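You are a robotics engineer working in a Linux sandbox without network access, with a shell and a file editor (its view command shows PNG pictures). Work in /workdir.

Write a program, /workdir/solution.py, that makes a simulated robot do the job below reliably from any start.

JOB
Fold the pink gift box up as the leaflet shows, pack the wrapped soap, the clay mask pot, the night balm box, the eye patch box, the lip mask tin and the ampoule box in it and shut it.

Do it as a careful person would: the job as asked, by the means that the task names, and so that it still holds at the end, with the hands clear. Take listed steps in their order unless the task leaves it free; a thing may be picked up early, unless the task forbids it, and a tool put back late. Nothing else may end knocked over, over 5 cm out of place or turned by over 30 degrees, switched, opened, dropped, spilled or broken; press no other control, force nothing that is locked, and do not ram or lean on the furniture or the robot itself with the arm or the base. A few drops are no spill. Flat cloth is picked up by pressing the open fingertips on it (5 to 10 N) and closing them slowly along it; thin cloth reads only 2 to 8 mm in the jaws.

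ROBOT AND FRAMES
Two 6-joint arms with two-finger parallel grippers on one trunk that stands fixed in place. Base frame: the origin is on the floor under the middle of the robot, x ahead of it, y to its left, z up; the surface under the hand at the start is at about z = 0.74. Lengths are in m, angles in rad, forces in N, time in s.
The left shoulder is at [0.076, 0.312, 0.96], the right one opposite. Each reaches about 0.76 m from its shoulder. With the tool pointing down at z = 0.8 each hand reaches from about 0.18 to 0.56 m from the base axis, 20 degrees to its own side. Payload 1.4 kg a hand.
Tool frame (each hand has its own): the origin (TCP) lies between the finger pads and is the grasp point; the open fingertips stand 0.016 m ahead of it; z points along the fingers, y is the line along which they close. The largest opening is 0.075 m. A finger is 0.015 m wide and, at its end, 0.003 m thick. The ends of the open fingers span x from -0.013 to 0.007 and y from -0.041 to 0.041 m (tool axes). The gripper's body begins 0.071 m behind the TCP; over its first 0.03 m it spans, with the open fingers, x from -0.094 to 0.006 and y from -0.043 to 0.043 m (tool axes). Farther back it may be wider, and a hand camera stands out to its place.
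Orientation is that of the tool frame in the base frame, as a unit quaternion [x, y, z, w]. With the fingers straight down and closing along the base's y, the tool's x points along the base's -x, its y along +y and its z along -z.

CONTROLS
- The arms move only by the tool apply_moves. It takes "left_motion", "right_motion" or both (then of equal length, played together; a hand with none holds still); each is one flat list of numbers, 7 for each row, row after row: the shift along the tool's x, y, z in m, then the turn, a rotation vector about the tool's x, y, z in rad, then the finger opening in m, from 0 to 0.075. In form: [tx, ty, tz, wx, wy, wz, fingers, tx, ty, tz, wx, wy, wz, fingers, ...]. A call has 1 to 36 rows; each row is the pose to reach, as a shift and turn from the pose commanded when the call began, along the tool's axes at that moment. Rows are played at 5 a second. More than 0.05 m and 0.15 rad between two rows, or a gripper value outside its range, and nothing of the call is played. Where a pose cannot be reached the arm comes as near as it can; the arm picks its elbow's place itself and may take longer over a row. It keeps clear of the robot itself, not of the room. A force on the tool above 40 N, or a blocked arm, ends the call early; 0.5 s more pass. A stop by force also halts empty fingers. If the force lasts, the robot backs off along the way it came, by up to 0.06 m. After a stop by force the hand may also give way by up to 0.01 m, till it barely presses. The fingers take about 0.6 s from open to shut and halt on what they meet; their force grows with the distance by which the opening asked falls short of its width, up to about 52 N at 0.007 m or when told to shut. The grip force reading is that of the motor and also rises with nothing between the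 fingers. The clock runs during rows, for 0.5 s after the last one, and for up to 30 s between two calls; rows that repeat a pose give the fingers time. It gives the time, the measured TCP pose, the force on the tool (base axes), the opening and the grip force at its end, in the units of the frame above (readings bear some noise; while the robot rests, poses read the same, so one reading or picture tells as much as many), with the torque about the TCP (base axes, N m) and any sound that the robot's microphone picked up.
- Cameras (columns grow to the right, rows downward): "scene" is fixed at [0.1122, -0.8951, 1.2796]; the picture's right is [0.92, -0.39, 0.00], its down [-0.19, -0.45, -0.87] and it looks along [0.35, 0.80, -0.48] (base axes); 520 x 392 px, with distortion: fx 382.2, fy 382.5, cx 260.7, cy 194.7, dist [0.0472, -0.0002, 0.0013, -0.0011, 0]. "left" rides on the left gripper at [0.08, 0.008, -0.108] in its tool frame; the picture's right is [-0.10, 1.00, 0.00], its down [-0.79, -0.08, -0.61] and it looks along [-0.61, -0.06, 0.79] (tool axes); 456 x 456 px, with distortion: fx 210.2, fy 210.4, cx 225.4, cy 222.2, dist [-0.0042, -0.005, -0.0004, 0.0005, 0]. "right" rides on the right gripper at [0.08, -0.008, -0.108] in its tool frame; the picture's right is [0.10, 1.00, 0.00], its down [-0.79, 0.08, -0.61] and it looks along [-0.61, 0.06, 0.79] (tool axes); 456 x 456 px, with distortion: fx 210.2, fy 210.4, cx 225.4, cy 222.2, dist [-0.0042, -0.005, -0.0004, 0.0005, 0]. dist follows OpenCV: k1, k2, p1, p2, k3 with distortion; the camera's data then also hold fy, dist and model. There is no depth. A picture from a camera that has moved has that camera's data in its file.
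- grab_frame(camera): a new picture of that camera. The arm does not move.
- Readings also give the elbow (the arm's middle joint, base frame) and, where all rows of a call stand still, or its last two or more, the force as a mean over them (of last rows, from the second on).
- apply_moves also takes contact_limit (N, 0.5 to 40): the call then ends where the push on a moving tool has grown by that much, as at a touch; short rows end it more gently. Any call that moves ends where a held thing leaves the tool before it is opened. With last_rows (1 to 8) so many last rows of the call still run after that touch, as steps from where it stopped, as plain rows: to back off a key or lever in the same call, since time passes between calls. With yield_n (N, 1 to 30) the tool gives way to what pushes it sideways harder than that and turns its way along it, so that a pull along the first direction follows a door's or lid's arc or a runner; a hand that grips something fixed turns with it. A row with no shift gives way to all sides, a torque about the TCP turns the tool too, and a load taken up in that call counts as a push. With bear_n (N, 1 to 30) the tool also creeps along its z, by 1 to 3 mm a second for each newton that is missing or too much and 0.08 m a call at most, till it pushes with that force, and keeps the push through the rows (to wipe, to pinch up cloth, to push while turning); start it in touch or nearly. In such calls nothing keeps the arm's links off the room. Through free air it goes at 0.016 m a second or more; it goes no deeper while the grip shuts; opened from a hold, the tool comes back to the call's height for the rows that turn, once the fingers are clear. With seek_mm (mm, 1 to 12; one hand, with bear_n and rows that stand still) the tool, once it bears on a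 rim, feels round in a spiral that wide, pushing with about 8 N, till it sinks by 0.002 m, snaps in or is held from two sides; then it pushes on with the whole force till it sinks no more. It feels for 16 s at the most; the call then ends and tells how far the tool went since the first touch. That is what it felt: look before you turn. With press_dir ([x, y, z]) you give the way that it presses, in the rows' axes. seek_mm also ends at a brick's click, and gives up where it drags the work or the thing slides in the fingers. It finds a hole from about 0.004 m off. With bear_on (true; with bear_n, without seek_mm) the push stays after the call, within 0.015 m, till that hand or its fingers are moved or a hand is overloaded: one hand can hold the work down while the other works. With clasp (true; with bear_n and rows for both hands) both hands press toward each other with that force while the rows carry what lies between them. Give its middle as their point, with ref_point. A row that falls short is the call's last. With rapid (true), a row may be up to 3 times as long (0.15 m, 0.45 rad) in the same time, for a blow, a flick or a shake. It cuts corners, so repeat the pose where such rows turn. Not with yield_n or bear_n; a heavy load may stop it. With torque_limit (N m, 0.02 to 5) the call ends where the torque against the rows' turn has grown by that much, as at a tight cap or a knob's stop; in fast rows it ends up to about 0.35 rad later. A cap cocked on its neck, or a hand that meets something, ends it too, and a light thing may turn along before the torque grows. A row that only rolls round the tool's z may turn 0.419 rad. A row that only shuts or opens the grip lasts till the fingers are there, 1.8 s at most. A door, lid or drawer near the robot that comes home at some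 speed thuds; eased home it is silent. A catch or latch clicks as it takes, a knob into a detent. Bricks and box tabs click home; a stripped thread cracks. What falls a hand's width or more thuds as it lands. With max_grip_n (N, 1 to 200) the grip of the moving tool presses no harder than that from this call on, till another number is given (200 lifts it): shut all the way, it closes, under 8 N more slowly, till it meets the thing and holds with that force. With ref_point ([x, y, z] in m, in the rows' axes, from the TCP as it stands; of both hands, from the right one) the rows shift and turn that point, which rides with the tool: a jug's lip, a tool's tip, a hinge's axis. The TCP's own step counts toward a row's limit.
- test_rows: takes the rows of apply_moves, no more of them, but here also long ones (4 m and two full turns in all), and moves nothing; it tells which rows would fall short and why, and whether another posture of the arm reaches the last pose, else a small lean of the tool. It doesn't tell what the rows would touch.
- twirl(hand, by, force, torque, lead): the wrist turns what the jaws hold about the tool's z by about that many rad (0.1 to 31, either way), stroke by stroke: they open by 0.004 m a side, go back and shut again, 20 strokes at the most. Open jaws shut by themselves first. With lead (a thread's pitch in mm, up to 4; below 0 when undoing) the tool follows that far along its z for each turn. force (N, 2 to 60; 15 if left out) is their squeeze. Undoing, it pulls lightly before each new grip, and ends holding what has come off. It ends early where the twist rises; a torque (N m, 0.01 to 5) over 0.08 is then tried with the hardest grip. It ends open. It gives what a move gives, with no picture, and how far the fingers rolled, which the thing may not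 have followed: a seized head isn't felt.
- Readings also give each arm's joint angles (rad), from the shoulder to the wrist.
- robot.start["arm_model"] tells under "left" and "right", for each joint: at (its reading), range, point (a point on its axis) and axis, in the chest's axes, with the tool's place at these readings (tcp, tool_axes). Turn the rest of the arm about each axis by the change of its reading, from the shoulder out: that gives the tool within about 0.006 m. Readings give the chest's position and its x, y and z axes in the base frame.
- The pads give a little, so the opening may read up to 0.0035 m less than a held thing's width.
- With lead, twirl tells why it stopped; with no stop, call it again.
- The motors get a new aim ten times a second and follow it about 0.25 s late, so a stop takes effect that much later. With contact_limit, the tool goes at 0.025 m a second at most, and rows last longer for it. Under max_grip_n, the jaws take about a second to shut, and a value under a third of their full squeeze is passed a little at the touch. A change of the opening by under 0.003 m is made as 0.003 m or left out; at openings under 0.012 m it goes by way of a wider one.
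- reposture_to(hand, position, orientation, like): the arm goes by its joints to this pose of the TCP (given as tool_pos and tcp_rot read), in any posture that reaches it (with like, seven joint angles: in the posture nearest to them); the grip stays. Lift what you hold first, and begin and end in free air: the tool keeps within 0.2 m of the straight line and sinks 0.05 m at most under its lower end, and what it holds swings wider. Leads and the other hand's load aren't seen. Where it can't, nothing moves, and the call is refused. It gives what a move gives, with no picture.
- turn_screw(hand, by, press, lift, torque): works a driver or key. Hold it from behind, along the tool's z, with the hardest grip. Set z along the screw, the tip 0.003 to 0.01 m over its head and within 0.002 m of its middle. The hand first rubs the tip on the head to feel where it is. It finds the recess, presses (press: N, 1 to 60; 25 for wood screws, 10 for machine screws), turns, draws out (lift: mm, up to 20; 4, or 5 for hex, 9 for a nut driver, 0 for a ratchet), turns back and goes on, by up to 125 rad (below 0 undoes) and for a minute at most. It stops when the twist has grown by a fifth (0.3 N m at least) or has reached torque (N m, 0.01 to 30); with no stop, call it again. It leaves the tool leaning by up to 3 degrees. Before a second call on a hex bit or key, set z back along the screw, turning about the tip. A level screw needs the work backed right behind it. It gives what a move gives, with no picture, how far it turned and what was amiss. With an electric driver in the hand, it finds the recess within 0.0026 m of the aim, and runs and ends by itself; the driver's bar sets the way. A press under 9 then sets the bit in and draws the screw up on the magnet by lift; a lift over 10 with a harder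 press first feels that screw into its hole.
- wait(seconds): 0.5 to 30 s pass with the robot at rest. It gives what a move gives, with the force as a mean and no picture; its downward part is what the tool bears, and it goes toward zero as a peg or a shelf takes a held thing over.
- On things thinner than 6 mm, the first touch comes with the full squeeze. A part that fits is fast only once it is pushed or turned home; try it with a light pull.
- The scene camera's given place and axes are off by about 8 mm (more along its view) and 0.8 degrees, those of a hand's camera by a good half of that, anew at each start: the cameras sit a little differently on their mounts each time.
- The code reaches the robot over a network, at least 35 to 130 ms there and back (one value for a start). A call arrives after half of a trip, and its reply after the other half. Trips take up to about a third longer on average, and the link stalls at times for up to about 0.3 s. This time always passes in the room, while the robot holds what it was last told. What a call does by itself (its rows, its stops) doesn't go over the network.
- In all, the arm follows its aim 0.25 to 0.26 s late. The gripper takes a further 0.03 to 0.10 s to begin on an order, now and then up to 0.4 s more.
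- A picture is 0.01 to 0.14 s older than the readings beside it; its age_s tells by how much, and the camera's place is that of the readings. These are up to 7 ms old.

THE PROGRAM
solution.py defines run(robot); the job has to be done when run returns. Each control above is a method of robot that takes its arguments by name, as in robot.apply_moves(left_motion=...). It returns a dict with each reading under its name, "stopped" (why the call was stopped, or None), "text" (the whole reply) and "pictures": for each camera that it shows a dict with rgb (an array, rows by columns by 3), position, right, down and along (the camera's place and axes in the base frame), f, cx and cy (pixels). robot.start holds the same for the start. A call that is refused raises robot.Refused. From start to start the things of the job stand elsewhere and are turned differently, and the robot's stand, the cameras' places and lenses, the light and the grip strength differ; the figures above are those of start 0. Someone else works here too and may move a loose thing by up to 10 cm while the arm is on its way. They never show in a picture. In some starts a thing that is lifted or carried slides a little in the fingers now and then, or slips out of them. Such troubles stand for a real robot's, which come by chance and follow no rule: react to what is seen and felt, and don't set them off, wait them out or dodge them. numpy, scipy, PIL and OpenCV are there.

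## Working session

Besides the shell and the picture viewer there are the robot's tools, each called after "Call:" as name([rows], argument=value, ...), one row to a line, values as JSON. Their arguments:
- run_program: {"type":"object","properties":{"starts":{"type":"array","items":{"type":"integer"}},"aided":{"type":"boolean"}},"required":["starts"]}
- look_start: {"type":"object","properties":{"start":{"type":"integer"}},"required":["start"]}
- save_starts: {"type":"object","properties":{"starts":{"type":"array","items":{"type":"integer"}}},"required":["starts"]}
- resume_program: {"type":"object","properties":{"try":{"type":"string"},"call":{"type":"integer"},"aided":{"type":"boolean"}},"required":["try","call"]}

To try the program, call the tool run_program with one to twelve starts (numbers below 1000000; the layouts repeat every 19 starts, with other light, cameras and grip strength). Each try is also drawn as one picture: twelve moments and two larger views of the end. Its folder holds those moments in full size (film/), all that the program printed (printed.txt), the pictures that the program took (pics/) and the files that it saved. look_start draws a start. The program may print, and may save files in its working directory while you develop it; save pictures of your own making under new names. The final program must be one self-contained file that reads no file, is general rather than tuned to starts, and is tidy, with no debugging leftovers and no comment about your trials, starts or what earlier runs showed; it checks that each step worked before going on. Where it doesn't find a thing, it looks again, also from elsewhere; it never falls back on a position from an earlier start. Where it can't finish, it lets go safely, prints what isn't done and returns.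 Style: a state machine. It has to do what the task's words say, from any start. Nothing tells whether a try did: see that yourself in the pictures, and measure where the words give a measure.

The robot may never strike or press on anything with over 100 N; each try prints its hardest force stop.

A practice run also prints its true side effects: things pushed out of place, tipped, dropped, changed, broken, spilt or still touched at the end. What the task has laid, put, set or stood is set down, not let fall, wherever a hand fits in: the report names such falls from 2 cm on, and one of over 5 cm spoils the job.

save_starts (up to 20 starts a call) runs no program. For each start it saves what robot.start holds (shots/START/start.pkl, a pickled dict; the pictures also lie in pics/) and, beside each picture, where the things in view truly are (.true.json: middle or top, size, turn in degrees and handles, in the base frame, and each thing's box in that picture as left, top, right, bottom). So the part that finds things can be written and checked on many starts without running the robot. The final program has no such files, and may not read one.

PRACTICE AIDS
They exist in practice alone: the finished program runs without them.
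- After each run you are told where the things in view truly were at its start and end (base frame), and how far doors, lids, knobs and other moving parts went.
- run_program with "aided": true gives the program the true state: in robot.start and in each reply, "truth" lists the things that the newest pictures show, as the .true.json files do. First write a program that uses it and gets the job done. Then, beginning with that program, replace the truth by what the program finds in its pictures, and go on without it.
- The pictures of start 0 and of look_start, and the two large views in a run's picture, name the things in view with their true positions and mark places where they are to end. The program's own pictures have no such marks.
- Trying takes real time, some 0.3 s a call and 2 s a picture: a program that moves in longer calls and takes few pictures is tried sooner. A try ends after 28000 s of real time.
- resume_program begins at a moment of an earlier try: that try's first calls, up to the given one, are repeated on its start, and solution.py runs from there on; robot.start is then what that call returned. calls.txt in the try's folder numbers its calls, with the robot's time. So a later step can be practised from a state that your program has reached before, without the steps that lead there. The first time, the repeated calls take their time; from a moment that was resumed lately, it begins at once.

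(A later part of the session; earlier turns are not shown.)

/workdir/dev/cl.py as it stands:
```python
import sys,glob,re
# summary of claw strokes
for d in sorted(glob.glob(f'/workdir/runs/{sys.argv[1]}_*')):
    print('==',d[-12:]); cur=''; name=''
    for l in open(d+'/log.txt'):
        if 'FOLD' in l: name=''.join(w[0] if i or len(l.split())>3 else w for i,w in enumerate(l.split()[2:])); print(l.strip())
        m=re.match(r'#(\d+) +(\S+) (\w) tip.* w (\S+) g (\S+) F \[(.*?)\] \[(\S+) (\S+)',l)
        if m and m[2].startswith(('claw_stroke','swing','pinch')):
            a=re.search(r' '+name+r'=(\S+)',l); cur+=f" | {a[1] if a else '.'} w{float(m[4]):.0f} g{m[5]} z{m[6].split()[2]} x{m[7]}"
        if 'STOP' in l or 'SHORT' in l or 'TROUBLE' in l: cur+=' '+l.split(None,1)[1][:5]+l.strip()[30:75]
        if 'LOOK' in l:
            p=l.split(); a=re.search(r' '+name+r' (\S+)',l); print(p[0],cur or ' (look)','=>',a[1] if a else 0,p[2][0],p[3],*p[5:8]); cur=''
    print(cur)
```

Call:
run_program(starts=[0,14,5], aided=true)

```text
start 0: the program ran to its end; ended at 235 s after 154 calls; force stops 0; side effects: none; picture: runs/028_start0/film.png
truly, at the start (base frame, m): pink gift box middle [0.423, -0.202, 0.741], turned -176.0 degrees; wrapped soap middle [0.517, 0.177, 0.755], turned -103.0 degrees; pink gift box inside top [0.423, -0.203, 0.742], turned -176.0 degrees; clay mask pot middle [0.505, 0.088, 0.755], turned -86.0 degrees; night balm box middle [0.585, 0.077, 0.755], turned -104.0 degrees; eye patch box middle [0.438, 0.188, 0.754], turned -94.0 degrees; lip mask tin middle [0.426, 0.099, 0.753], turned -107.0 degrees; ampoule box middle [0.597, 0.166, 0.753], turned -95.0 degrees; pink gift box right front ear middle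 [0.294, -0.11, 0.741], turned to -0.0 degrees (shut 90.0, open 0.0); pink gift box inner wall middle [0.411, -0.045, 0.741], turned to -0.0 degrees (shut 90.0, open 0.0); pink gift box wall top middle [0.414, -0.073, 0.741], turned to -0.0 degrees (shut 90.0, open 0.0); pink gift box front wall middle [0.416, -0.101, 0.741], turned to -0.0 degrees (shut 90.0, open 0.0); pink gift box right side middle [0.301, -0.211, 0.741], turned to 0.0 degrees (shut 90.0, open 0.0); pink gift box right back ear middle [0.309, -0.31, 0.741], turned to 0.0 degrees (shut 90.0, open 0.0); pink gift box left front ear middle [0.537, -0.092, 0.741], turned to -0.0 degrees (shut 90.0, open 0.0); pink gift box back wall middle [0.43, -0.302, 0.741], turned to -0.0 degrees (shut 90.0, open 0.0)
truly, at the end (base frame, m): pink gift box middle [0.453, -0.192, 0.741], turned -177.0 degrees; wrapped soap middle [0.517, 0.177, 0.755], turned -103.0 degrees; pink gift box inside top [0.453, -0.194, 0.742], turned -177.0 degrees; clay mask pot middle [0.505, 0.088, 0.755], turned -86.0 degrees; night balm box middle [0.585, 0.077, 0.755], turned -104.0 degrees; eye patch box middle [0.438, 0.188, 0.754], turned -94.0 degrees; lip mask tin middle [0.426, 0.099, 0.753], turned -107.0 degrees; ampoule box middle [0.597, 0.166, 0.753], turned -95.0 degrees; pink gift box front wall middle [0.448, -0.092, 0.741], turned to 0.0 degrees (shut 90.0, open 0.0); pink gift box right side middle [0.347, -0.198, 0.765], turned to 67.4 degrees (shut 90.0, open 0.0); pink gift box left side middle [0.572, -0.187, 0.752], turned to 24.5 degrees (shut 90.0, open 0.0); pink gift box wall top middle [0.446, -0.064, 0.741], turned to 1.0 degrees (shut 90.0, open 0.0); pink gift box right front ear middle [0.341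, -0.096, 0.765], turned to -1.2 degrees (shut 90.0, open 0.0); pink gift box back wall middle [0.457, -0.293, 0.741], turned to 0.0 degrees (shut 90.0, open 0.0); pink gift box left front ear middle [0.567, -0.085, 0.752], turned to 1.1 degrees (shut 90.0, open 0.0); pink gift box inner wall middle [0.445, -0.036, 0.742], turned to 1.0 degrees (shut 90.0, open 0.0)
truly, parts that move: pink gift box right front ear turns from 90 (shut) to 0 (open) degrees: -0 at the start, -1.3 to -0 on the way, -1.2 at the end; pink gift box inner wall turns from 90 (shut) to 0 (open) degrees: -0 at the start, -0 to 1.1 on the way, 1 at the end; pink gift box wall top turns from 90 (shut) to 0 (open) degrees: -0 at the start, -0 to 1.2 on the way, 1 at the end; pink gift box front wall turns from 90 (shut) to 0 (open) degrees: -0 at the start, -0 to 2.7 on the way, 0 at the end; pink gift box right side turns from 90 (shut) to 0 (open) degrees: 0 at the start, 0 to 137.2 on the way, 67.4 at the end; pink gift box right back ear turns from 90 (shut) to 0 (open) degrees: 0 at the start, -1.3 to 0 on the way, -1.2 at the end; pink gift box left front ear turns from 90 (shut) to 0 (open) degrees: -0 at the start, -0 to 1.3 on the way, 1.1 at the end; pink gift box back wall turns from 90 (shut) to 0 (open) degrees: -0 at the start, -2.3 to 0.1 on the way, 0 at the end

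start 14: the program ran to its end; ended at 571 s after 394 calls; force stops 0; side effects: none; picture: runs/028_start14/film.png
truly, at the start (base frame, m): pink gift box middle [0.397, -0.091, 0.741], turned -179.0 degrees; wrapped soap middle [0.524, 0.278, 0.755], turned -104.0 degrees; pink gift box inside top [0.397, -0.092, 0.742], turned -179.0 degrees; clay mask pot middle [0.51, 0.189, 0.755], turned -87.0 degrees; night balm box middle [0.589, 0.177, 0.755], turned -105.0 degrees; eye patch box middle [0.445, 0.29, 0.754], turned -95.0 degrees; lip mask tin middle [0.431, 0.201, 0.753], turned -108.0 degrees; ampoule box middle [0.603, 0.266, 0.753], turned -96.0 degrees; pink gift box right front ear middle [0.273, 0.008, 0.741], turned to -0.0 degrees (shut 90.0, open 0.0); pink gift box right side middle [0.275, -0.094, 0.741], turned to 0.0 degrees (shut 90.0, open 0.0); pink gift box front wall middle [0.395, 0.01, 0.741], turned to -0.0 degrees (shut 90.0, open 0.0); pink gift box wall top middle [0.394, 0.038, 0.741], turned to -0.0 degrees (shut 90.0, open 0.0); pink gift box inner wall middle [0.393, 0.066, 0.741], turned to -0.0 degrees (shut 90.0, open 0.0); pink gift box right back ear middle [0.277, -0.193, 0.741], turned to 0.0 degrees (shut 90.0, open 0.0); pink gift box back wall middle [0.399, -0.191, 0.741], turned to -0.0 degrees (shut 90.0, open 0.0); pink gift box left front ear middle [0.516, 0.014, 0.741], turned to -0.0 degrees (shut 90.0, open 0.0)
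truly, at the end (base frame, m): pink gift box middle [0.438, -0.122, 0.741], turned 173.0 degrees; wrapped soap middle [0.524, 0.278, 0.755], turned -104.0 degrees; pink gift box inside top [0.437, -0.123, 0.742], turned 173.0 degrees; clay mask pot middle [0.51, 0.189, 0.755], turned -87.0 degrees; night balm box middle [0.589, 0.177, 0.755], turned -105.0 degrees; eye patch box middle [0.445, 0.29, 0.754], turned -95.0 degrees; lip mask tin middle [0.431, 0.201, 0.753], turned -108.0 degrees; ampoule box middle [0.603, 0.266, 0.753], turned -96.0 degrees; pink gift box right side middle [0.339, -0.11, 0.767], turned to 81.6 degrees (shut 90.0, open 0.0); pink gift box back wall middle [0.426, -0.222, 0.741], turned to 0.0 degrees (shut 90.0, open 0.0); pink gift box left side middle [0.559, -0.136, 0.741], turned to 0.0 degrees (shut 90.0, open 0.0); pink gift box front wall middle [0.45, -0.022, 0.741], turned to 0.1 degrees (shut 90.0, open 0.0); pink gift box right back ear middle [0.326, -0.209, 0.766], turned to -1.3 degrees (shut 90.0, open 0.0); pink gift box right front ear middle [0.35, -0.009, 0.766], turned to -1.3 degrees (shut 90.0, open 0.0); pink gift box left back ear middle [0.547, -0.235, 0.741], turned to 0.1 degrees (shut 90.0, open 0.0); pink gift box wall top middle [0.453, 0.007, 0.741], turned to 0.0 degrees (shut 90.0, open 0.0)
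truly, parts that move: pink gift box right front ear turns from 90 (shut) to 0 (open) degrees: -0 at the start, -15.7 to -0 on the way, -1.3 at the end; pink gift box right side turns from 90 (shut) to 0 (open) degrees: 0 at the start, 0 to 147 on the way, 81.6 at the end; pink gift box front wall turns from 90 (shut) to 0 (open) degrees: -0 at the start, -0 to 0.1 on the way, 0.1 at the end; pink gift box wall top turns from 90 (shut) to 0 (open) degrees: -0 at the start, -0 to -0 on the way, 0 at the end; pink gift box inner wall turns from 90 (shut) to 0 (open) degrees: -0 at the start, -0 to -0 on the way, -0 at the end; pink gift box right back ear turns from 90 (shut) to 0 (open) degrees: 0 at the start, -15.9 to 0.2 on the way, -1.3 at the end; pink gift box back wall turns from 90 (shut) to 0 (open) degrees: -0 at the start, -0 to 0.1 on the way, 0 at the end; pink gift box left front ear turns from 90 (shut) to 0 (open) degrees: -0 at the start, -0 to 0.1 on the way, 0 at the end

start 5: the program ran to its end; ended at 302 s after 182 calls; force stops 0; side effects: none; picture: runs/028_start5/film.png
truly, at the start (base frame, m): pink gift box middle [0.446, -0.199, 0.741], turned 176.0 degrees; wrapped soap middle [0.505, 0.244, 0.755], turned -86.0 degrees; pink gift box inside top [0.446, -0.2, 0.742], turned 176.0 degrees; clay mask pot middle [0.52, 0.155, 0.755], turned -69.0 degrees; night balm box middle [0.599, 0.169, 0.755], turned -87.0 degrees; eye patch box middle [0.426, 0.231, 0.754], turned -77.0 degrees; lip mask tin middle [0.441, 0.142, 0.753], turned -90.0 degrees; ampoule box middle [0.584, 0.257, 0.753], turned -78.0 degrees; pink gift box right front ear middle [0.332, -0.089, 0.741], turned to -0.0 degrees (shut 90.0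, open 0.0); pink gift box right side middle [0.324, -0.19, 0.741], turned to 0.0 degrees (shut 90.0, open 0.0); goods tray middle [0.512, 0.2, 0.747], turned -81.0 degrees; pink gift box inner wall middle [0.458, -0.042, 0.741], turned to -0.0 degrees (shut 90.0, open 0.0); pink gift box wall top middle [0.456, -0.07, 0.741], turned to -0.0 degrees (shut 90.0, open 0.0); pink gift box front wall middle [0.453, -0.099, 0.741], turned to -0.0 degrees (shut 90.0, open 0.0); pink gift box right back ear middle [0.317, -0.29, 0.741], turned to 0.0 degrees (shut 90.0, open 0.0); pink gift box back wall middle [0.438, -0.299, 0.741], turned to -0.0 degrees (shut 90.0, open 0.0)
truly, at the end (base frame, m): pink gift box middle [0.465, -0.172, 0.741], turned -180.0 degrees; wrapped soap middle [0.505, 0.244, 0.755], turned -86.0 degrees; pink gift box inside top [0.465, -0.173, 0.742], turned -180.0 degrees; clay mask pot middle [0.52, 0.155, 0.755], turned -69.0 degrees; night balm box middle [0.599, 0.169, 0.755], turned -87.0 degrees; eye patch box middle [0.426, 0.231, 0.754], turned -77.0 degrees; lip mask tin middle [0.441, 0.142, 0.753], turned -90.0 degrees; ampoule box middle [0.584, 0.257, 0.753], turned -78.0 degrees; pink gift box left side middle [0.581, -0.171, 0.757], turned to 39.0 degrees (shut 90.0, open 0.0); pink gift box left back ear middle [0.581, -0.271, 0.757], turned to 0.0 degrees (shut 90.0, open 0.0); pink gift box left front ear middle [0.581, -0.07, 0.757], turned to 0.3 degrees (shut 90.0, open 0.0); gift box leaflet middle [0.731, -0.204, 0.873], turned -96.0 degrees; pink gift box back wall middle [0.465, -0.272, 0.741], turned to 0.0 degrees (shut 90.0, open 0.0); pink gift box front wall middle [0.465, -0.071, 0.741], turned to 0.0 degrees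 (shut 90.0, open 0.0); pink gift box wall top middle [0.465, -0.043, 0.741], turned to -0.0 degrees (shut 90.0, open 0.0); pink gift box right side middle [0.364, -0.172, 0.767], turned to 79.3 degrees (shut 90.0, open 0.0)
truly, parts that move: pink gift box right front ear turns from 90 (shut) to 0 (open) degrees: -0 at the start, -12.8 to 0.1 on the way, 0.1 at the end; pink gift box right side turns from 90 (shut) to 0 (open) degrees: 0 at the start, 0 to 144.1 on the way, 79.3 at the end; pink gift box inner wall turns from 90 (shut) to 0 (open) degrees: -0 at the start, -0 to -0 on the way, -0 at the end; pink gift box wall top turns from 90 (shut) to 0 (open) degrees: -0 at the start, -0 to -0 on the way, -0 at the end; pink gift box front wall turns from 90 (shut) to 0 (open) degrees: -0 at the start, -0 to 0.6 on the way, 0 at the end; pink gift box right back ear turns from 90 (shut) to 0 (open) degrees: 0 at the start, -12.8 to 0.1 on the way, 0.1 at the end; pink gift box back wall turns from 90 (shut) to 0 (open) degrees: -0 at the start, -0 to 0.1 on the way, 0 at the end; pink gift box left side turns from 90 (shut) to 0 (open) degrees: 0 at the start, 0 to 88.2 on the way, 39 at the end
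```

```bash
cd /workdir; python3 dev/cl.py 028
```

```text
== s/028_start0
#0  (look) => 0.1s T 0.71 0.416 -0.205 4
#3  (look) => 0.5 T 0.66 0.422 -0.204 4
#3 FOLD near
#17  | 1 w66 g4 z13 x422 | 1 w57 g0 z7 x429 | 1 w75 g0 z-3 x427 => 0 T 0.69 0.425 -0.205 4
#29  | 1 w66 g4 z15 x426 | 14 w60 g0 z8 x429 | 14 w75 g0 z-3 x421 => 12/14 T 0.69 0.420 -0.207 5
#40  (look) => 13/14 T 0.67 0.400 -0.204 6
#51  | 15 w68 g15 z21 x401 | 63 w51 g0 z9 x412 | 33 w75 g0 z-2 x405 => 28/33 T 0.63 0.404 -0.205 5
#62  | 34 w68 g8 z23 x405 | 94 w47 g0 z10 x405 | 45 w75 g0 z-1 x401 => 41/45 T 0.58 0.400 -0.206 6
#77 FOLD far
#90  | 47 w68 g0 z17 x400 | 106 w45 g0 z11 x400 | 137 w13 g1 z1 x401 STOP ght hand): the held thing left the tool; the  SHORTint 4 at its end (1 is at the shoulder); shor SHORTint 4 at its end (1 is at the shoulder); shor SHORTint 4 at its end (1 is at the shoulder); shor SHORTint 4 at its end (1 is at the shoulder); shor TROUB stopped: out of reach | . w66 g8 z19 x399 | 1 w59 g0 z24 x399 | 1 w75 g0 z0 x411 => 0 T 0.57 0.411 -0.207 3
#102  | 2 w67 g11 z19 x411 | 2 w60 g0 z24 x411 | 2 w75 g0 z1 x424 => 3/2 T 0.57 0.424 -0.203 2
#114  | 3 w66 g7 z20 x424 | 48 w59 g3 z19 x424 | 20 w75 g0 z0 x433 => 16/20 F 0.40 0.424 -0.203 2
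#117  (look) => 22/20 T 0.47 0.433 -0.201 2
#129  | 21 w67 g9 z20 x433 | 80 w52 g5 z12 x433 | 37 w75 g0 z0 x441 => 70/37 F 0.30 0.433 -0.201 2
#132  (look) => 70/37 F 0.36 0.433 -0.201 2
#135  (look) => 70/37 T 0.42 0.454 -0.194 2
#148  | 12 w68 g0 z20 x443 | 24 w56 g0 z21 x444 | 24 w28 g0 z17 x446 | 24 w75 g0 z0 x453 => 64/24 F 0.31 0.454 -0.194 2
#151  (look) => 60/24 F 0.38 0.454 -0.194 2
#154  (look) => 64/24 F 0.38 0.471 -0.192 -1
 TROUBn as expected
== /028_start14
#0  (look) => -0.2] T 0.73 0.401 -0.096 1
#3  (look) => 5.2 T 0.66 0.396 -0.088 1
#3 FOLD near
#14  (look) => 0 T 0.62 0.414 -0.089 1
#26  | 1 w70 g11 z17 x413 | 2 w58 g0 z8 x415 | 2 w75 g0 z-2 x412 => 3/2 T 0.72 0.411 -0.088 1
#37  | 3 w68 g9 z17 x410 | 8 w59 g0 z9 x414 | 8 w75 g0 z-2 x411 => 8/8 T 0.72 0.410 -0.088 0
#48  | 8 w68 g9 z17 x410 | 16 w57 g0 z10 x420 | 16 w75 g0 z-2 x417 => 15/16 T 0.72 0.416 -0.092 -1
#58  (look) => 16/16 T 0.50 0.376 -0.105 -0
#68  (look) => 16/16 T 0.49 0.370 -0.114 -0
#80  | 17 w66 g6 z18 x372 | 16 w53 g0 z9 x387 | 16 w75 g0 z-2 x382 => 19/16 T 0.50 0.380 -0.117 -2
#91  (look) => 19/16 T 0.50 0.367 -0.116 -2
#103  | 18 w67 g9 z20 x368 | 49 w45 g7 z10 x387 | 20 w74 g0 z-2 x383 => 21/20 T 0.59 0.382 -0.119 -3
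#114  (look) => 21/20 T 0.54 0.371 -0.127 -3
#125  | 22 w67 g9 z18 x373 | 55 w50 g0 z8 x388 | 25 w75 g0 z-2 x386 => 26/25 T 0.55 0.384 -0.130 -5
#136  | 27 w67 g8 z18 x386 | 68 w50 g0 z9 x398 | 30 w75 g0 z-2 x396 => 30/30 T 0.58 0.395 -0.133 -7
#146  (look) => 30/30 T 0.53 0.381 -0.131 -7
#158  | 32 w68 g6 z18 x382 | 91 w46 g0 z9 x386 | 131 w11 g0 z9 x388 | 70 w75 g0 z-3 x387 => 73/70 T 0.57 0.386 -0.135 -8
#171  | 75 w69 g0 z16 x389 | 106 w59 g0 z10 x388 | 140 w30 g1 z8 x389 | 77 w75 g0 z-2 x389 => 81/77 T 0.61 0.387 -0.134 -8
#183  | 86 w63 g0 z18 x387 | 118 w53 g0 z12 x387 | 147 w26 g3 z9 x389 | 83 w75 g0 z-3 x389 => 86/83 T 0.57 0.389 -0.134 -8
#183 FOLD far
#194  TROUBesn't stay up | . w66 g0 z17 x391 | . w58 g0 z19 x390 | . w75 g0 z1 x396 => 0 T 0.61 0.394 -0.132 -9
#205  | . w67 g17 z18 x397 | . w60 g0 z20 x391 | . w75 g0 z0 x398 => 0 T 0.63 0.396 -0.132 -8
#216  | . w68 g17 z18 x399 | . w58 g0 z21 x395 | . w75 g0 z1 x400 => 0 T 0.65 0.398 -0.132 -7
#227  | . w67 g16 z18 x402 | . w58 g0 z20 x397 | . w75 g0 z1 x404 => 0 T 0.64 0.403 -0.131 -7
#238  | . w67 g15 z17 x406 | . w59 g0 z19 x399 | . w75 g0 z1 x408 => 0 T 0.65 0.407 -0.130 -6
#250  | 1 w66 g0 z17 x409 | . w59 g0 z21 x403 | . w75 g0 z1 x412 => 0 T 0.65 0.411 -0.129 -6
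#262  | . w67 g4 z17 x413 | . w60 g0 z21 x405 | . w75 g0 z1 x417 => 0 T 0.66 0.416 -0.127 -5
#274  | 1 w67 g9 z15 x418 | . w61 g0 z21 x411 | . w75 g0 z0 x425 => 0 T 0.64 0.424 -0.123 -6
#286  | . w66 g7 z17 x426 | . w59 g0 z20 x421 | . w75 g0 z1 x433 => 0 T 0.63 0.433 -0.120 -7
#298  (look) => 0 T 0.60 0.431 -0.122 -7
#308  (look) => 0 T 0.66 0.430 -0.122 -7
#319  (look) => 0 T 0.66 0.429 -0.122 -7
#330  (look) => 0 T 0.68 0.428 -0.122 -7
#340  (look) => 0 T 0.67 0.428 -0.123 -7
#351  (look) => 0 T 0.67 0.428 -0.123 -7
#362  (look) => 0 T 0.67 0.427 -0.123 -6
#374  (look) => 0 T 0.66 0.428 -0.123 -7
#384  (look) => 0 T 0.68 0.427 -0.123 -6
#394  | 1 w69 g15 z17 x430 | . w60 g0 z22 x425 | . w75 g0 z0 x438 => 0 T 0.63 0.436 -0.119 -7
 TROUBsn't stay up
== s/028_start5
#0  (look) => 1.5 T 0.75 0.437 -0.199 -4
#3  (look) => 0.2s T 0.68 0.446 -0.205 -5
#3 FOLD near
#14  | . w66 g8 z22 x444 | 1 w58 g0 z9 x444 | 1 w75 g0 z1 x439 => 0 T 0.81 0.439 -0.206 -4
#25  | 1 w66 g13 z18 x438 | 48 w60 g1 z10 x438 | 19 w75 g0 z-1 x433 => 14/19 T 0.77 0.433 -0.207 -4
#36  (look) => 14/19 T 0.69 0.403 -0.204 -3
#47  | 19 w66 g0 z18 x402 | 64 w51 g1 z9 x413 | 32 w75 g0 z-2 x405 => 25/32 T 0.67 0.405 -0.204 -2
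#58  | 32 w66 g2 z20 x404 | 89 w49 g0 z8 x404 | 42 w75 g0 z-2 x398 => 35/42 T 0.63 0.398 -0.203 -1
#70  | 42 w68 g0 z14 x397 | 106 w40 g0 z9 x399 | 141 w12 g3 z9 x400 | 75 w75 g0 z-3 x392 => 78/75 T 0.69 0.392 -0.202 -0
#82  | 81 w65 g0 z21 x391 | 114 w54 g0 z12 x391 | 144 w29 g1 z8 x391 | 80 w75 g0 z0 x388 => 84/80 T 0.69 0.389 -0.201 -0
#82 FOLD far
#93  | . w66 g0 z18 x390 | . w58 g0 z15 x389 | . w75 g0 z0 x396 => 0 T 0.66 0.393 -0.195 -0
#105  | . w69 g9 z19 x398 | 9 w62 g0 z17 x395 | 9 w75 g0 z0 x402 => 9/9 T 0.64 0.398 -0.194 0
#116  | 10 w72 g14 z18 x403 | 61 w50 g1 z10 x388 | 35 w74 g0 z0 x398 => 34/35 T 0.57 0.394 -0.194 1
#128  | 8 w68 g0 z18 x402 | 20 w40 g0 z14 x403 | 20 w13 g0 z13 x403 | 20 w75 g0 z0 x412 => 18/20 T 0.60 0.408 -0.189 1
#139  | 22 w67 g7 z18 x411 | 81 w52 g4 z11 x409 | 38 w75 g0 z0 x417 => 36/38 T 0.56 0.413 -0.188 1
#151  | 8 w68 g0 z16 x421 | 21 w40 g0 z14 x422 | 21 w13 g0 z10 x422 | 21 w75 g0 z0 x431 => 20/21 T 0.58 0.427 -0.185 1
#162  | 22 w74 g9 z18 x431 | 88 w52 g4 z11 x431 | 42 w75 g0 z0 x442 => 41/42 T 0.54 0.437 -0.183 1
#174  | 9 w68 g0 z17 x447 | 23 w41 g0 z13 x448 | 23 w14 g0 z13 x448 | 23 w75 g0 z-1 x457 => 22/23 T 0.56 0.453 -0.180 1
 | 25 w68 g7 z17 x456 | 86 w50 g5 z10 x452 | 39 w75 g0 z1 x465 SHORToint 4 at its end (1 is at the shoulder); sho TROUBs stopped: out of reach
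```

```bash
cd /workdir && ls && wc -l p*.py dev/*.py
```

```text
__pycache__
dev
pics
runs
shots
solution.py
start0
v
    15 dev/an1.py
    17 dev/an2.py
    29 dev/base0.py
    13 dev/cl.py
    18 dev/e_scrape.py
    20 dev/fitk.py
    10 dev/fitk2.py
    29 dev/kin0.py
    33 dev/lib.py
    14 dev/mont.py
   127 dev/old_claw.py
   150 dev/p1_core.py
   113 dev/p2_box.py
   258 dev/p3_see.py
   170 dev/p4_know.py
   174 dev/p5_arm.py
    42 dev/p5_room.py
   142 dev/p6_rig.py
   135 dev/p7_fold.py
    22 dev/rect.py
     8 dev/show.py
    20 dev/t1.py
    20 dev/t2.py
    31 dev/t3.py
    23 dev/t4.py
     9 dev/t5.py
    15 dev/t6.py
    18 dev/t7.py
    18 dev/t8.py
     6 dev/t9.py
    21 dev/tilt.py
    15 dev/top.py
   252 dev/x_bot.py
    92 dev/x_dev.py
  2079 totalwc: 'p*.py': No such file or directory
```

```bash
cd /workdir && cat p1_core.py p2_box.py
```

```text
cat: p1_core.py: No such file or directory
cat: p2_box.py: No such file or directory
```

```bash
cd /workdir && cat p5_arm.py p5_room.py p6_rig.py
```

```text
cat: p5_arm.py: No such file or directory
cat: p5_room.py: No such file or directory
cat: p6_rig.py: No such file or directory
```

```bash
cd /workdir/dev && cat p1_core.py p2_box.py
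```

```text
import itertools
import math

import cv2
import numpy as np
from scipy.linalg import block_diag
from scipy.spatial.transform import Rotation

HANDS = ("left", "right")
UP = np.array([0.0, 0.0, 1.0])
OPEN = 0.075
TIP = np.array([0.0, 0.0, 0.016])       # end of the shut fingers, tool frame


# ---------------------------------------------------------------- geometry

def unit(v):
    v = np.asarray(v, float)
    return v / np.linalg.norm(v)


def turn(axis, angle):
    """Rotation matrix about a unit axis."""
    x, y, z = axis
    c, s = math.cos(angle), math.sin(angle)
    k = 1 - c
    return np.array([[c + x * x * k, x * y * k - z * s, x * z * k + y * s],
                     [y * x * k + z * s, c + y * y * k, y * z * k - x * s],
                     [z * x * k - y * s, z * y * k + x * s, c + z * z * k]])


def rot_exp(w):
    angle = math.sqrt(w[0] ** 2 + w[1] ** 2 + w[2] ** 2)
    return np.eye(3) if angle < 1e-12 else turn(np.asarray(w) / angle, angle)


def rot_log(R):
    w = 0.5 * np.array([R[2, 1] - R[1, 2], R[0, 2] - R[2, 0], R[1, 0] - R[0, 1]])
    s, c = math.sqrt(w @ w), 0.5 * (R[0, 0] + R[1, 1] + R[2, 2] - 1)
    if c < -0.99:
        return Rotation.from_matrix(R).as_rotvec()
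    return w if s < 1e-9 else w * (math.atan2(s, c) / s)


def pose(R=None, p=(0.0, 0.0, 0.0)):
    T = np.eye(4)
    if R is not None:
        T[:3, :3] = R
    T[:3, 3] = p
    return T


def inverse(T):
    return pose(T[:3, :3].T, -T[:3, :3].T @ T[:3, 3])


def carry(T, points):
    return np.asarray(points, float) @ T[:3, :3].T + T[:3, 3]


def shifted(T, way):
    return pose(T[:3, :3], T[:3, 3] + way)


def twisted(T, twist, pivot):
    """A pose shifted by twist[:3] and turned by twist[3:] about a pivot."""
    R = rot_exp(twist[3:])
    return pose(R, pivot - R @ pivot + twist[:3]) @ T


def blend(A, B, t):
    R = A[:3, :3] @ rot_exp(t * rot_log(A[:3, :3].T @ B[:3, :3]))
    return pose(R, A[:3, 3] + t * (B[:3, 3] - A[:3, 3]))


def apart(A, B):
    """Distance and angle between two poses."""
    return (float(np.linalg.norm(A[:3, 3] - B[:3, 3])),
            float(np.linalg.norm(rot_log(A[:3, :3].T @ B[:3, :3]))))


def axes(z, x):
    """Tool axes with the fingers along z and the camera side towards x."""
    z = unit(z)
    x = unit(np.asarray(x, float) - z * (z @ x))
    return np.column_stack([x, np.cross(z, x), z])


def tool_at(point, R, contact=TIP):
    """Tool pose that puts a point of the tool at a place."""
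    return pose(R, np.asarray(point, float) - R @ contact)


class Kinematics:
    """Forward and inverse kinematics of one arm, from the robot's own arm model."""
    JOINTS = [0, 1, 3, 4, 5, 6]
    SQUARE = np.radians([0, 0, 90, 90, 90, 0])      # upper arm up, forearm ahead, fingers down

    def __init__(self, start, hand):
        model = start["arm_model"][hand]
        chest = np.array(start["chest position"])
        self.q0 = np.array(model["at"])[self.JOINTS]
        self.range = np.array(model["range"])[self.JOINTS]
        self.point = np.array(model["point"])[self.JOINTS] + chest
        self.axis = np.array([unit(model["axis"][j]) for j in self.JOINTS])
        R = Rotation.from_matrix(np.array(model["tool_axes"]).T).as_matrix()
        self.home = pose(R, np.array(model["tcp"]) + chest)
        tool, axis, point = self.chain(self.SQUARE)
        self.sense = np.sign(axis.sum(1)) * [1, 1, 1, 1, -1, -1]    # the arms mirror each other
        wrist = np.r_[point[5, :2], point[4, 2]]
        self.base, self.wrist = point[0] * [1, 1, 0], carry(inverse(tool), wrist)
        flat = (np.vstack([point[1:4], wrist]) - self.base) @ [1j, 0, 1]
        self.shoulder, self.links = flat[0], np.diff(flat)     # as z + ix in the arm's plane

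    def chain(self, q):
        """Tool pose, and the axis and a point of each joint."""
        R, t = np.eye(3), np.zeros(3)
        axis, point = np.empty((6, 3)), np.empty((6, 3))
        for j in range(6):
            axis[j], point[j] = R @ self.axis[j], R @ self.point[j] + t
            R = R @ turn(self.axis[j], q[j] - self.q0[j])
            t = point[j] - R @ self.point[j]
        return pose(R, t) @ self.home, axis, point

    def forward(self, q):
        return self.chain(q)[0]

    def jacobian(self, q):
        T, axis, point = self.chain(q)
        return np.vstack([np.cross(axis, T[:3, 3] - point).T, axis.T])

    def solve(self, T):
        """Joint angles for a pose or an array of poses; out of reach, the elbow is straight."""
        T = np.asarray(T)
        wrist = T[..., :3, :3] @ self.wrist + T[..., :3, 3] - self.base
        heading = np.arctan2(wrist[..., 1], wrist[..., 0])
        c, s = np.cos(heading)[..., None], np.sin(heading)[..., None]
        flat = T[..., 2, :3] + 1j * (c * T[..., 0, :3] + s * T[..., 1, :3])
        aside = c * T[..., 1, :3] - s * T[..., 0, :3]
        pitch = np.angle(-flat[..., 2])
        upper, fore, last = self.links
        span = (wrist[..., 2] + 1j * np.hypot(wrist[..., 0], wrist[..., 1])
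                - last * np.exp(1j * pitch) - self.shoulder)
        cosine = (abs(span) ** 2 - abs(upper) ** 2 - abs(fore) ** 2) / (2 * abs(upper * fore))
        elbow = np.arccos(np.clip(cosine, -1, 1)) - np.angle(fore / upper)
        shoulder = np.angle(span / (upper + fore * np.exp(1j * elbow)))
        ahead = (flat * np.exp(-1j * pitch)[..., None]).imag
        return self.SQUARE + self.sense * np.stack(
            [heading, shoulder, elbow, pitch - shoulder - elbow, -np.arcsin(aside[..., 2]),
             np.arctan2(ahead[..., 1], -ahead[..., 0])], -1)


# ---------------------------------------------------------------- the box

TABLE = 0.74
CARD = 0.0015                           # thickness of the card
MID = 0.00085                           # height of the creases over the table


class Panel:
    """A flat part of the blank. Measures are in mm in the flat blank: u across the
    sides, v towards the front wall, from the middle of the floor."""

    def __init__(self, parent, hinge, out, outline):
        self.parent = parent
        self.hinge = np.array([*hinge, 0.0]) / 1000
        self.out = np.array([*out, 0.0])
        self.axis = np.cross(self.out, UP)
        corners = np.array([[u, v, 0.0] for u, v in outline]) / 1000
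        sides = np.roll(corners, -1, 0) - corners
        if np.cross(sides[0], sides[1])[2] < 0:
            corners = corners[::-1]
            sides = np.roll(corners, -1, 0) - corners
        self.corners = corners
        self.normals = np.array([unit(np.cross(s, UP)) for s in sides])
        self.limits = (self.normals * corners).sum(1)
        self.length = float(((corners - self.hinge) @ self.out).max())


def both_ways(half):
    return half + [(-u, v) for u, v in half[::-1]]


def blank_panels():
    panels = {
        "floor": Panel(None, (0, 0), (1, 0), both_ways([(96, -74.5), (96, 74.5)])),
        "front": Panel("floor", (0, 74.5), (0, 1), both_ways([(95.5, 74.5), (95.5, 126.5)])),
        "top": Panel("front", (0, 126.5), (0, 1), both_ways([(95.5, 126.5), (95.5, 131.3)])),
        "inner": Panel("top", (0, 131.3), (0, 1), both_ways([(93, 131.3), (93, 182.7)])),
        "back": Panel("floor", (0, -74.5), (0, -1), both_ways([(95.5, -126.5), (95.5, -74.5)])),
        "lid": Panel("back", (0, -126.5), (0, -1), both_ways([(92.5, -268.5), (92.5, -126.5)])),
        "flap": Panel("lid", (0, -268.5), (0, -1), both_ways([(76.5, -313.5), (87.6, -268.5)])),
    }
    for name, s in (("near", -1), ("far", 1)):
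        def mirror(outline):
            return [(s * u, v) for u, v in outline]
        panels[name] = Panel("floor", (s * 96, 0), (s, 0), mirror(
            [(96, -72.2), (148, -72.2), (148, 72.2), (96, 72.2)]))
        panels[name + " front ear"] = Panel(name, (s * 122, 72.2), (0, 1), mirror(
            [(97.6, 72.2), (146.8, 72.2), (146.8, 113), (135.7, 131.5), (97.6, 131.5)]))
        panels[name + " back ear"] = Panel(name, (s * 122, -72.2), (0, -1), mirror(
            [(97.6, -72.2), (146.8, -72.2), (146.8, -110.5), (135.7, -128.8), (97.6, -128.8)]))
        panels[name + " wing"] = Panel("lid", (s * 92.5, -197), (s, 0), mirror(
            [(92.5, -129), (136.2, -179), (136.2, -245.5), (92.5, -263.5)]))
    return panels


PANELS = blank_panels()
CREASES = [name for name in PANELS if name != "floor"]


def lineage(name):
    return [name] + lineage(PANELS[name].parent) if name else []


CARRIES = {crease: np.array([crease in lineage(name) for name in PANELS]) for crease in CREASES}


class Box:
    """Where the box stands and how far each crease is folded (rad)."""

    def __init__(self, x, y, yaw, folds=None):
        self.x, self.y, self.yaw = x, y, yaw
        self.folds = dict.fromkeys(CREASES, 0.0) | (folds or {})

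    def moved(self, x, y, yaw):
        return Box(x, y, yaw, self.folds)

    def turned(self, angle, point):
        """Turned about a point of its own."""
        way = turn(UP, self.yaw) @ (point - turn(UP, angle) @ point)
        return self.moved(self.x + way[0], self.y + way[1], self.yaw + angle)

    def folded(self, folds):
        return Box(self.x, self.y, self.yaw, self.folds | folds)

    def frame(self):
        return pose(turn(UP, self.yaw), [self.x, self.y, TABLE])

    def frames(self):
        """For each panel, the motion from the flat blank to where it is now."""
        frames = {"floor": self.frame() @ pose(p=UP * MID)}
        for name in CREASES:
            panel = PANELS[name]
            R = turn(panel.axis, self.folds[name])
            frames[name] = frames[panel.parent] @ pose(R, panel.hinge - R @ panel.hinge)
        return frames

    def corners(self):
        return np.vstack([carry(T, PANELS[name].corners) for name, T in self.frames().items()])


def first_hit(frames, origin, rays):
    """Number of the panel that each ray meets first, or -1."""
    nearest, hit = np.full(len(rays), np.inf), np.full(len(rays), -1)
    for k, (name, T) in enumerate(frames.items()):
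        panel = PANELS[name]
        start, ways = carry(inverse(T), origin), rays @ T[:3, :3]
        depth = -start[2] / np.where(np.abs(ways[:, 2]) < 1e-9, 1e-9, ways[:, 2])
        inside = ((start + depth[:, None] * ways) @ panel.normals.T <= panel.limits).all(1)
        inside &= (depth > 0) & (depth < nearest)
        nearest[inside], hit[inside] = depth[inside], k
    return hit
```

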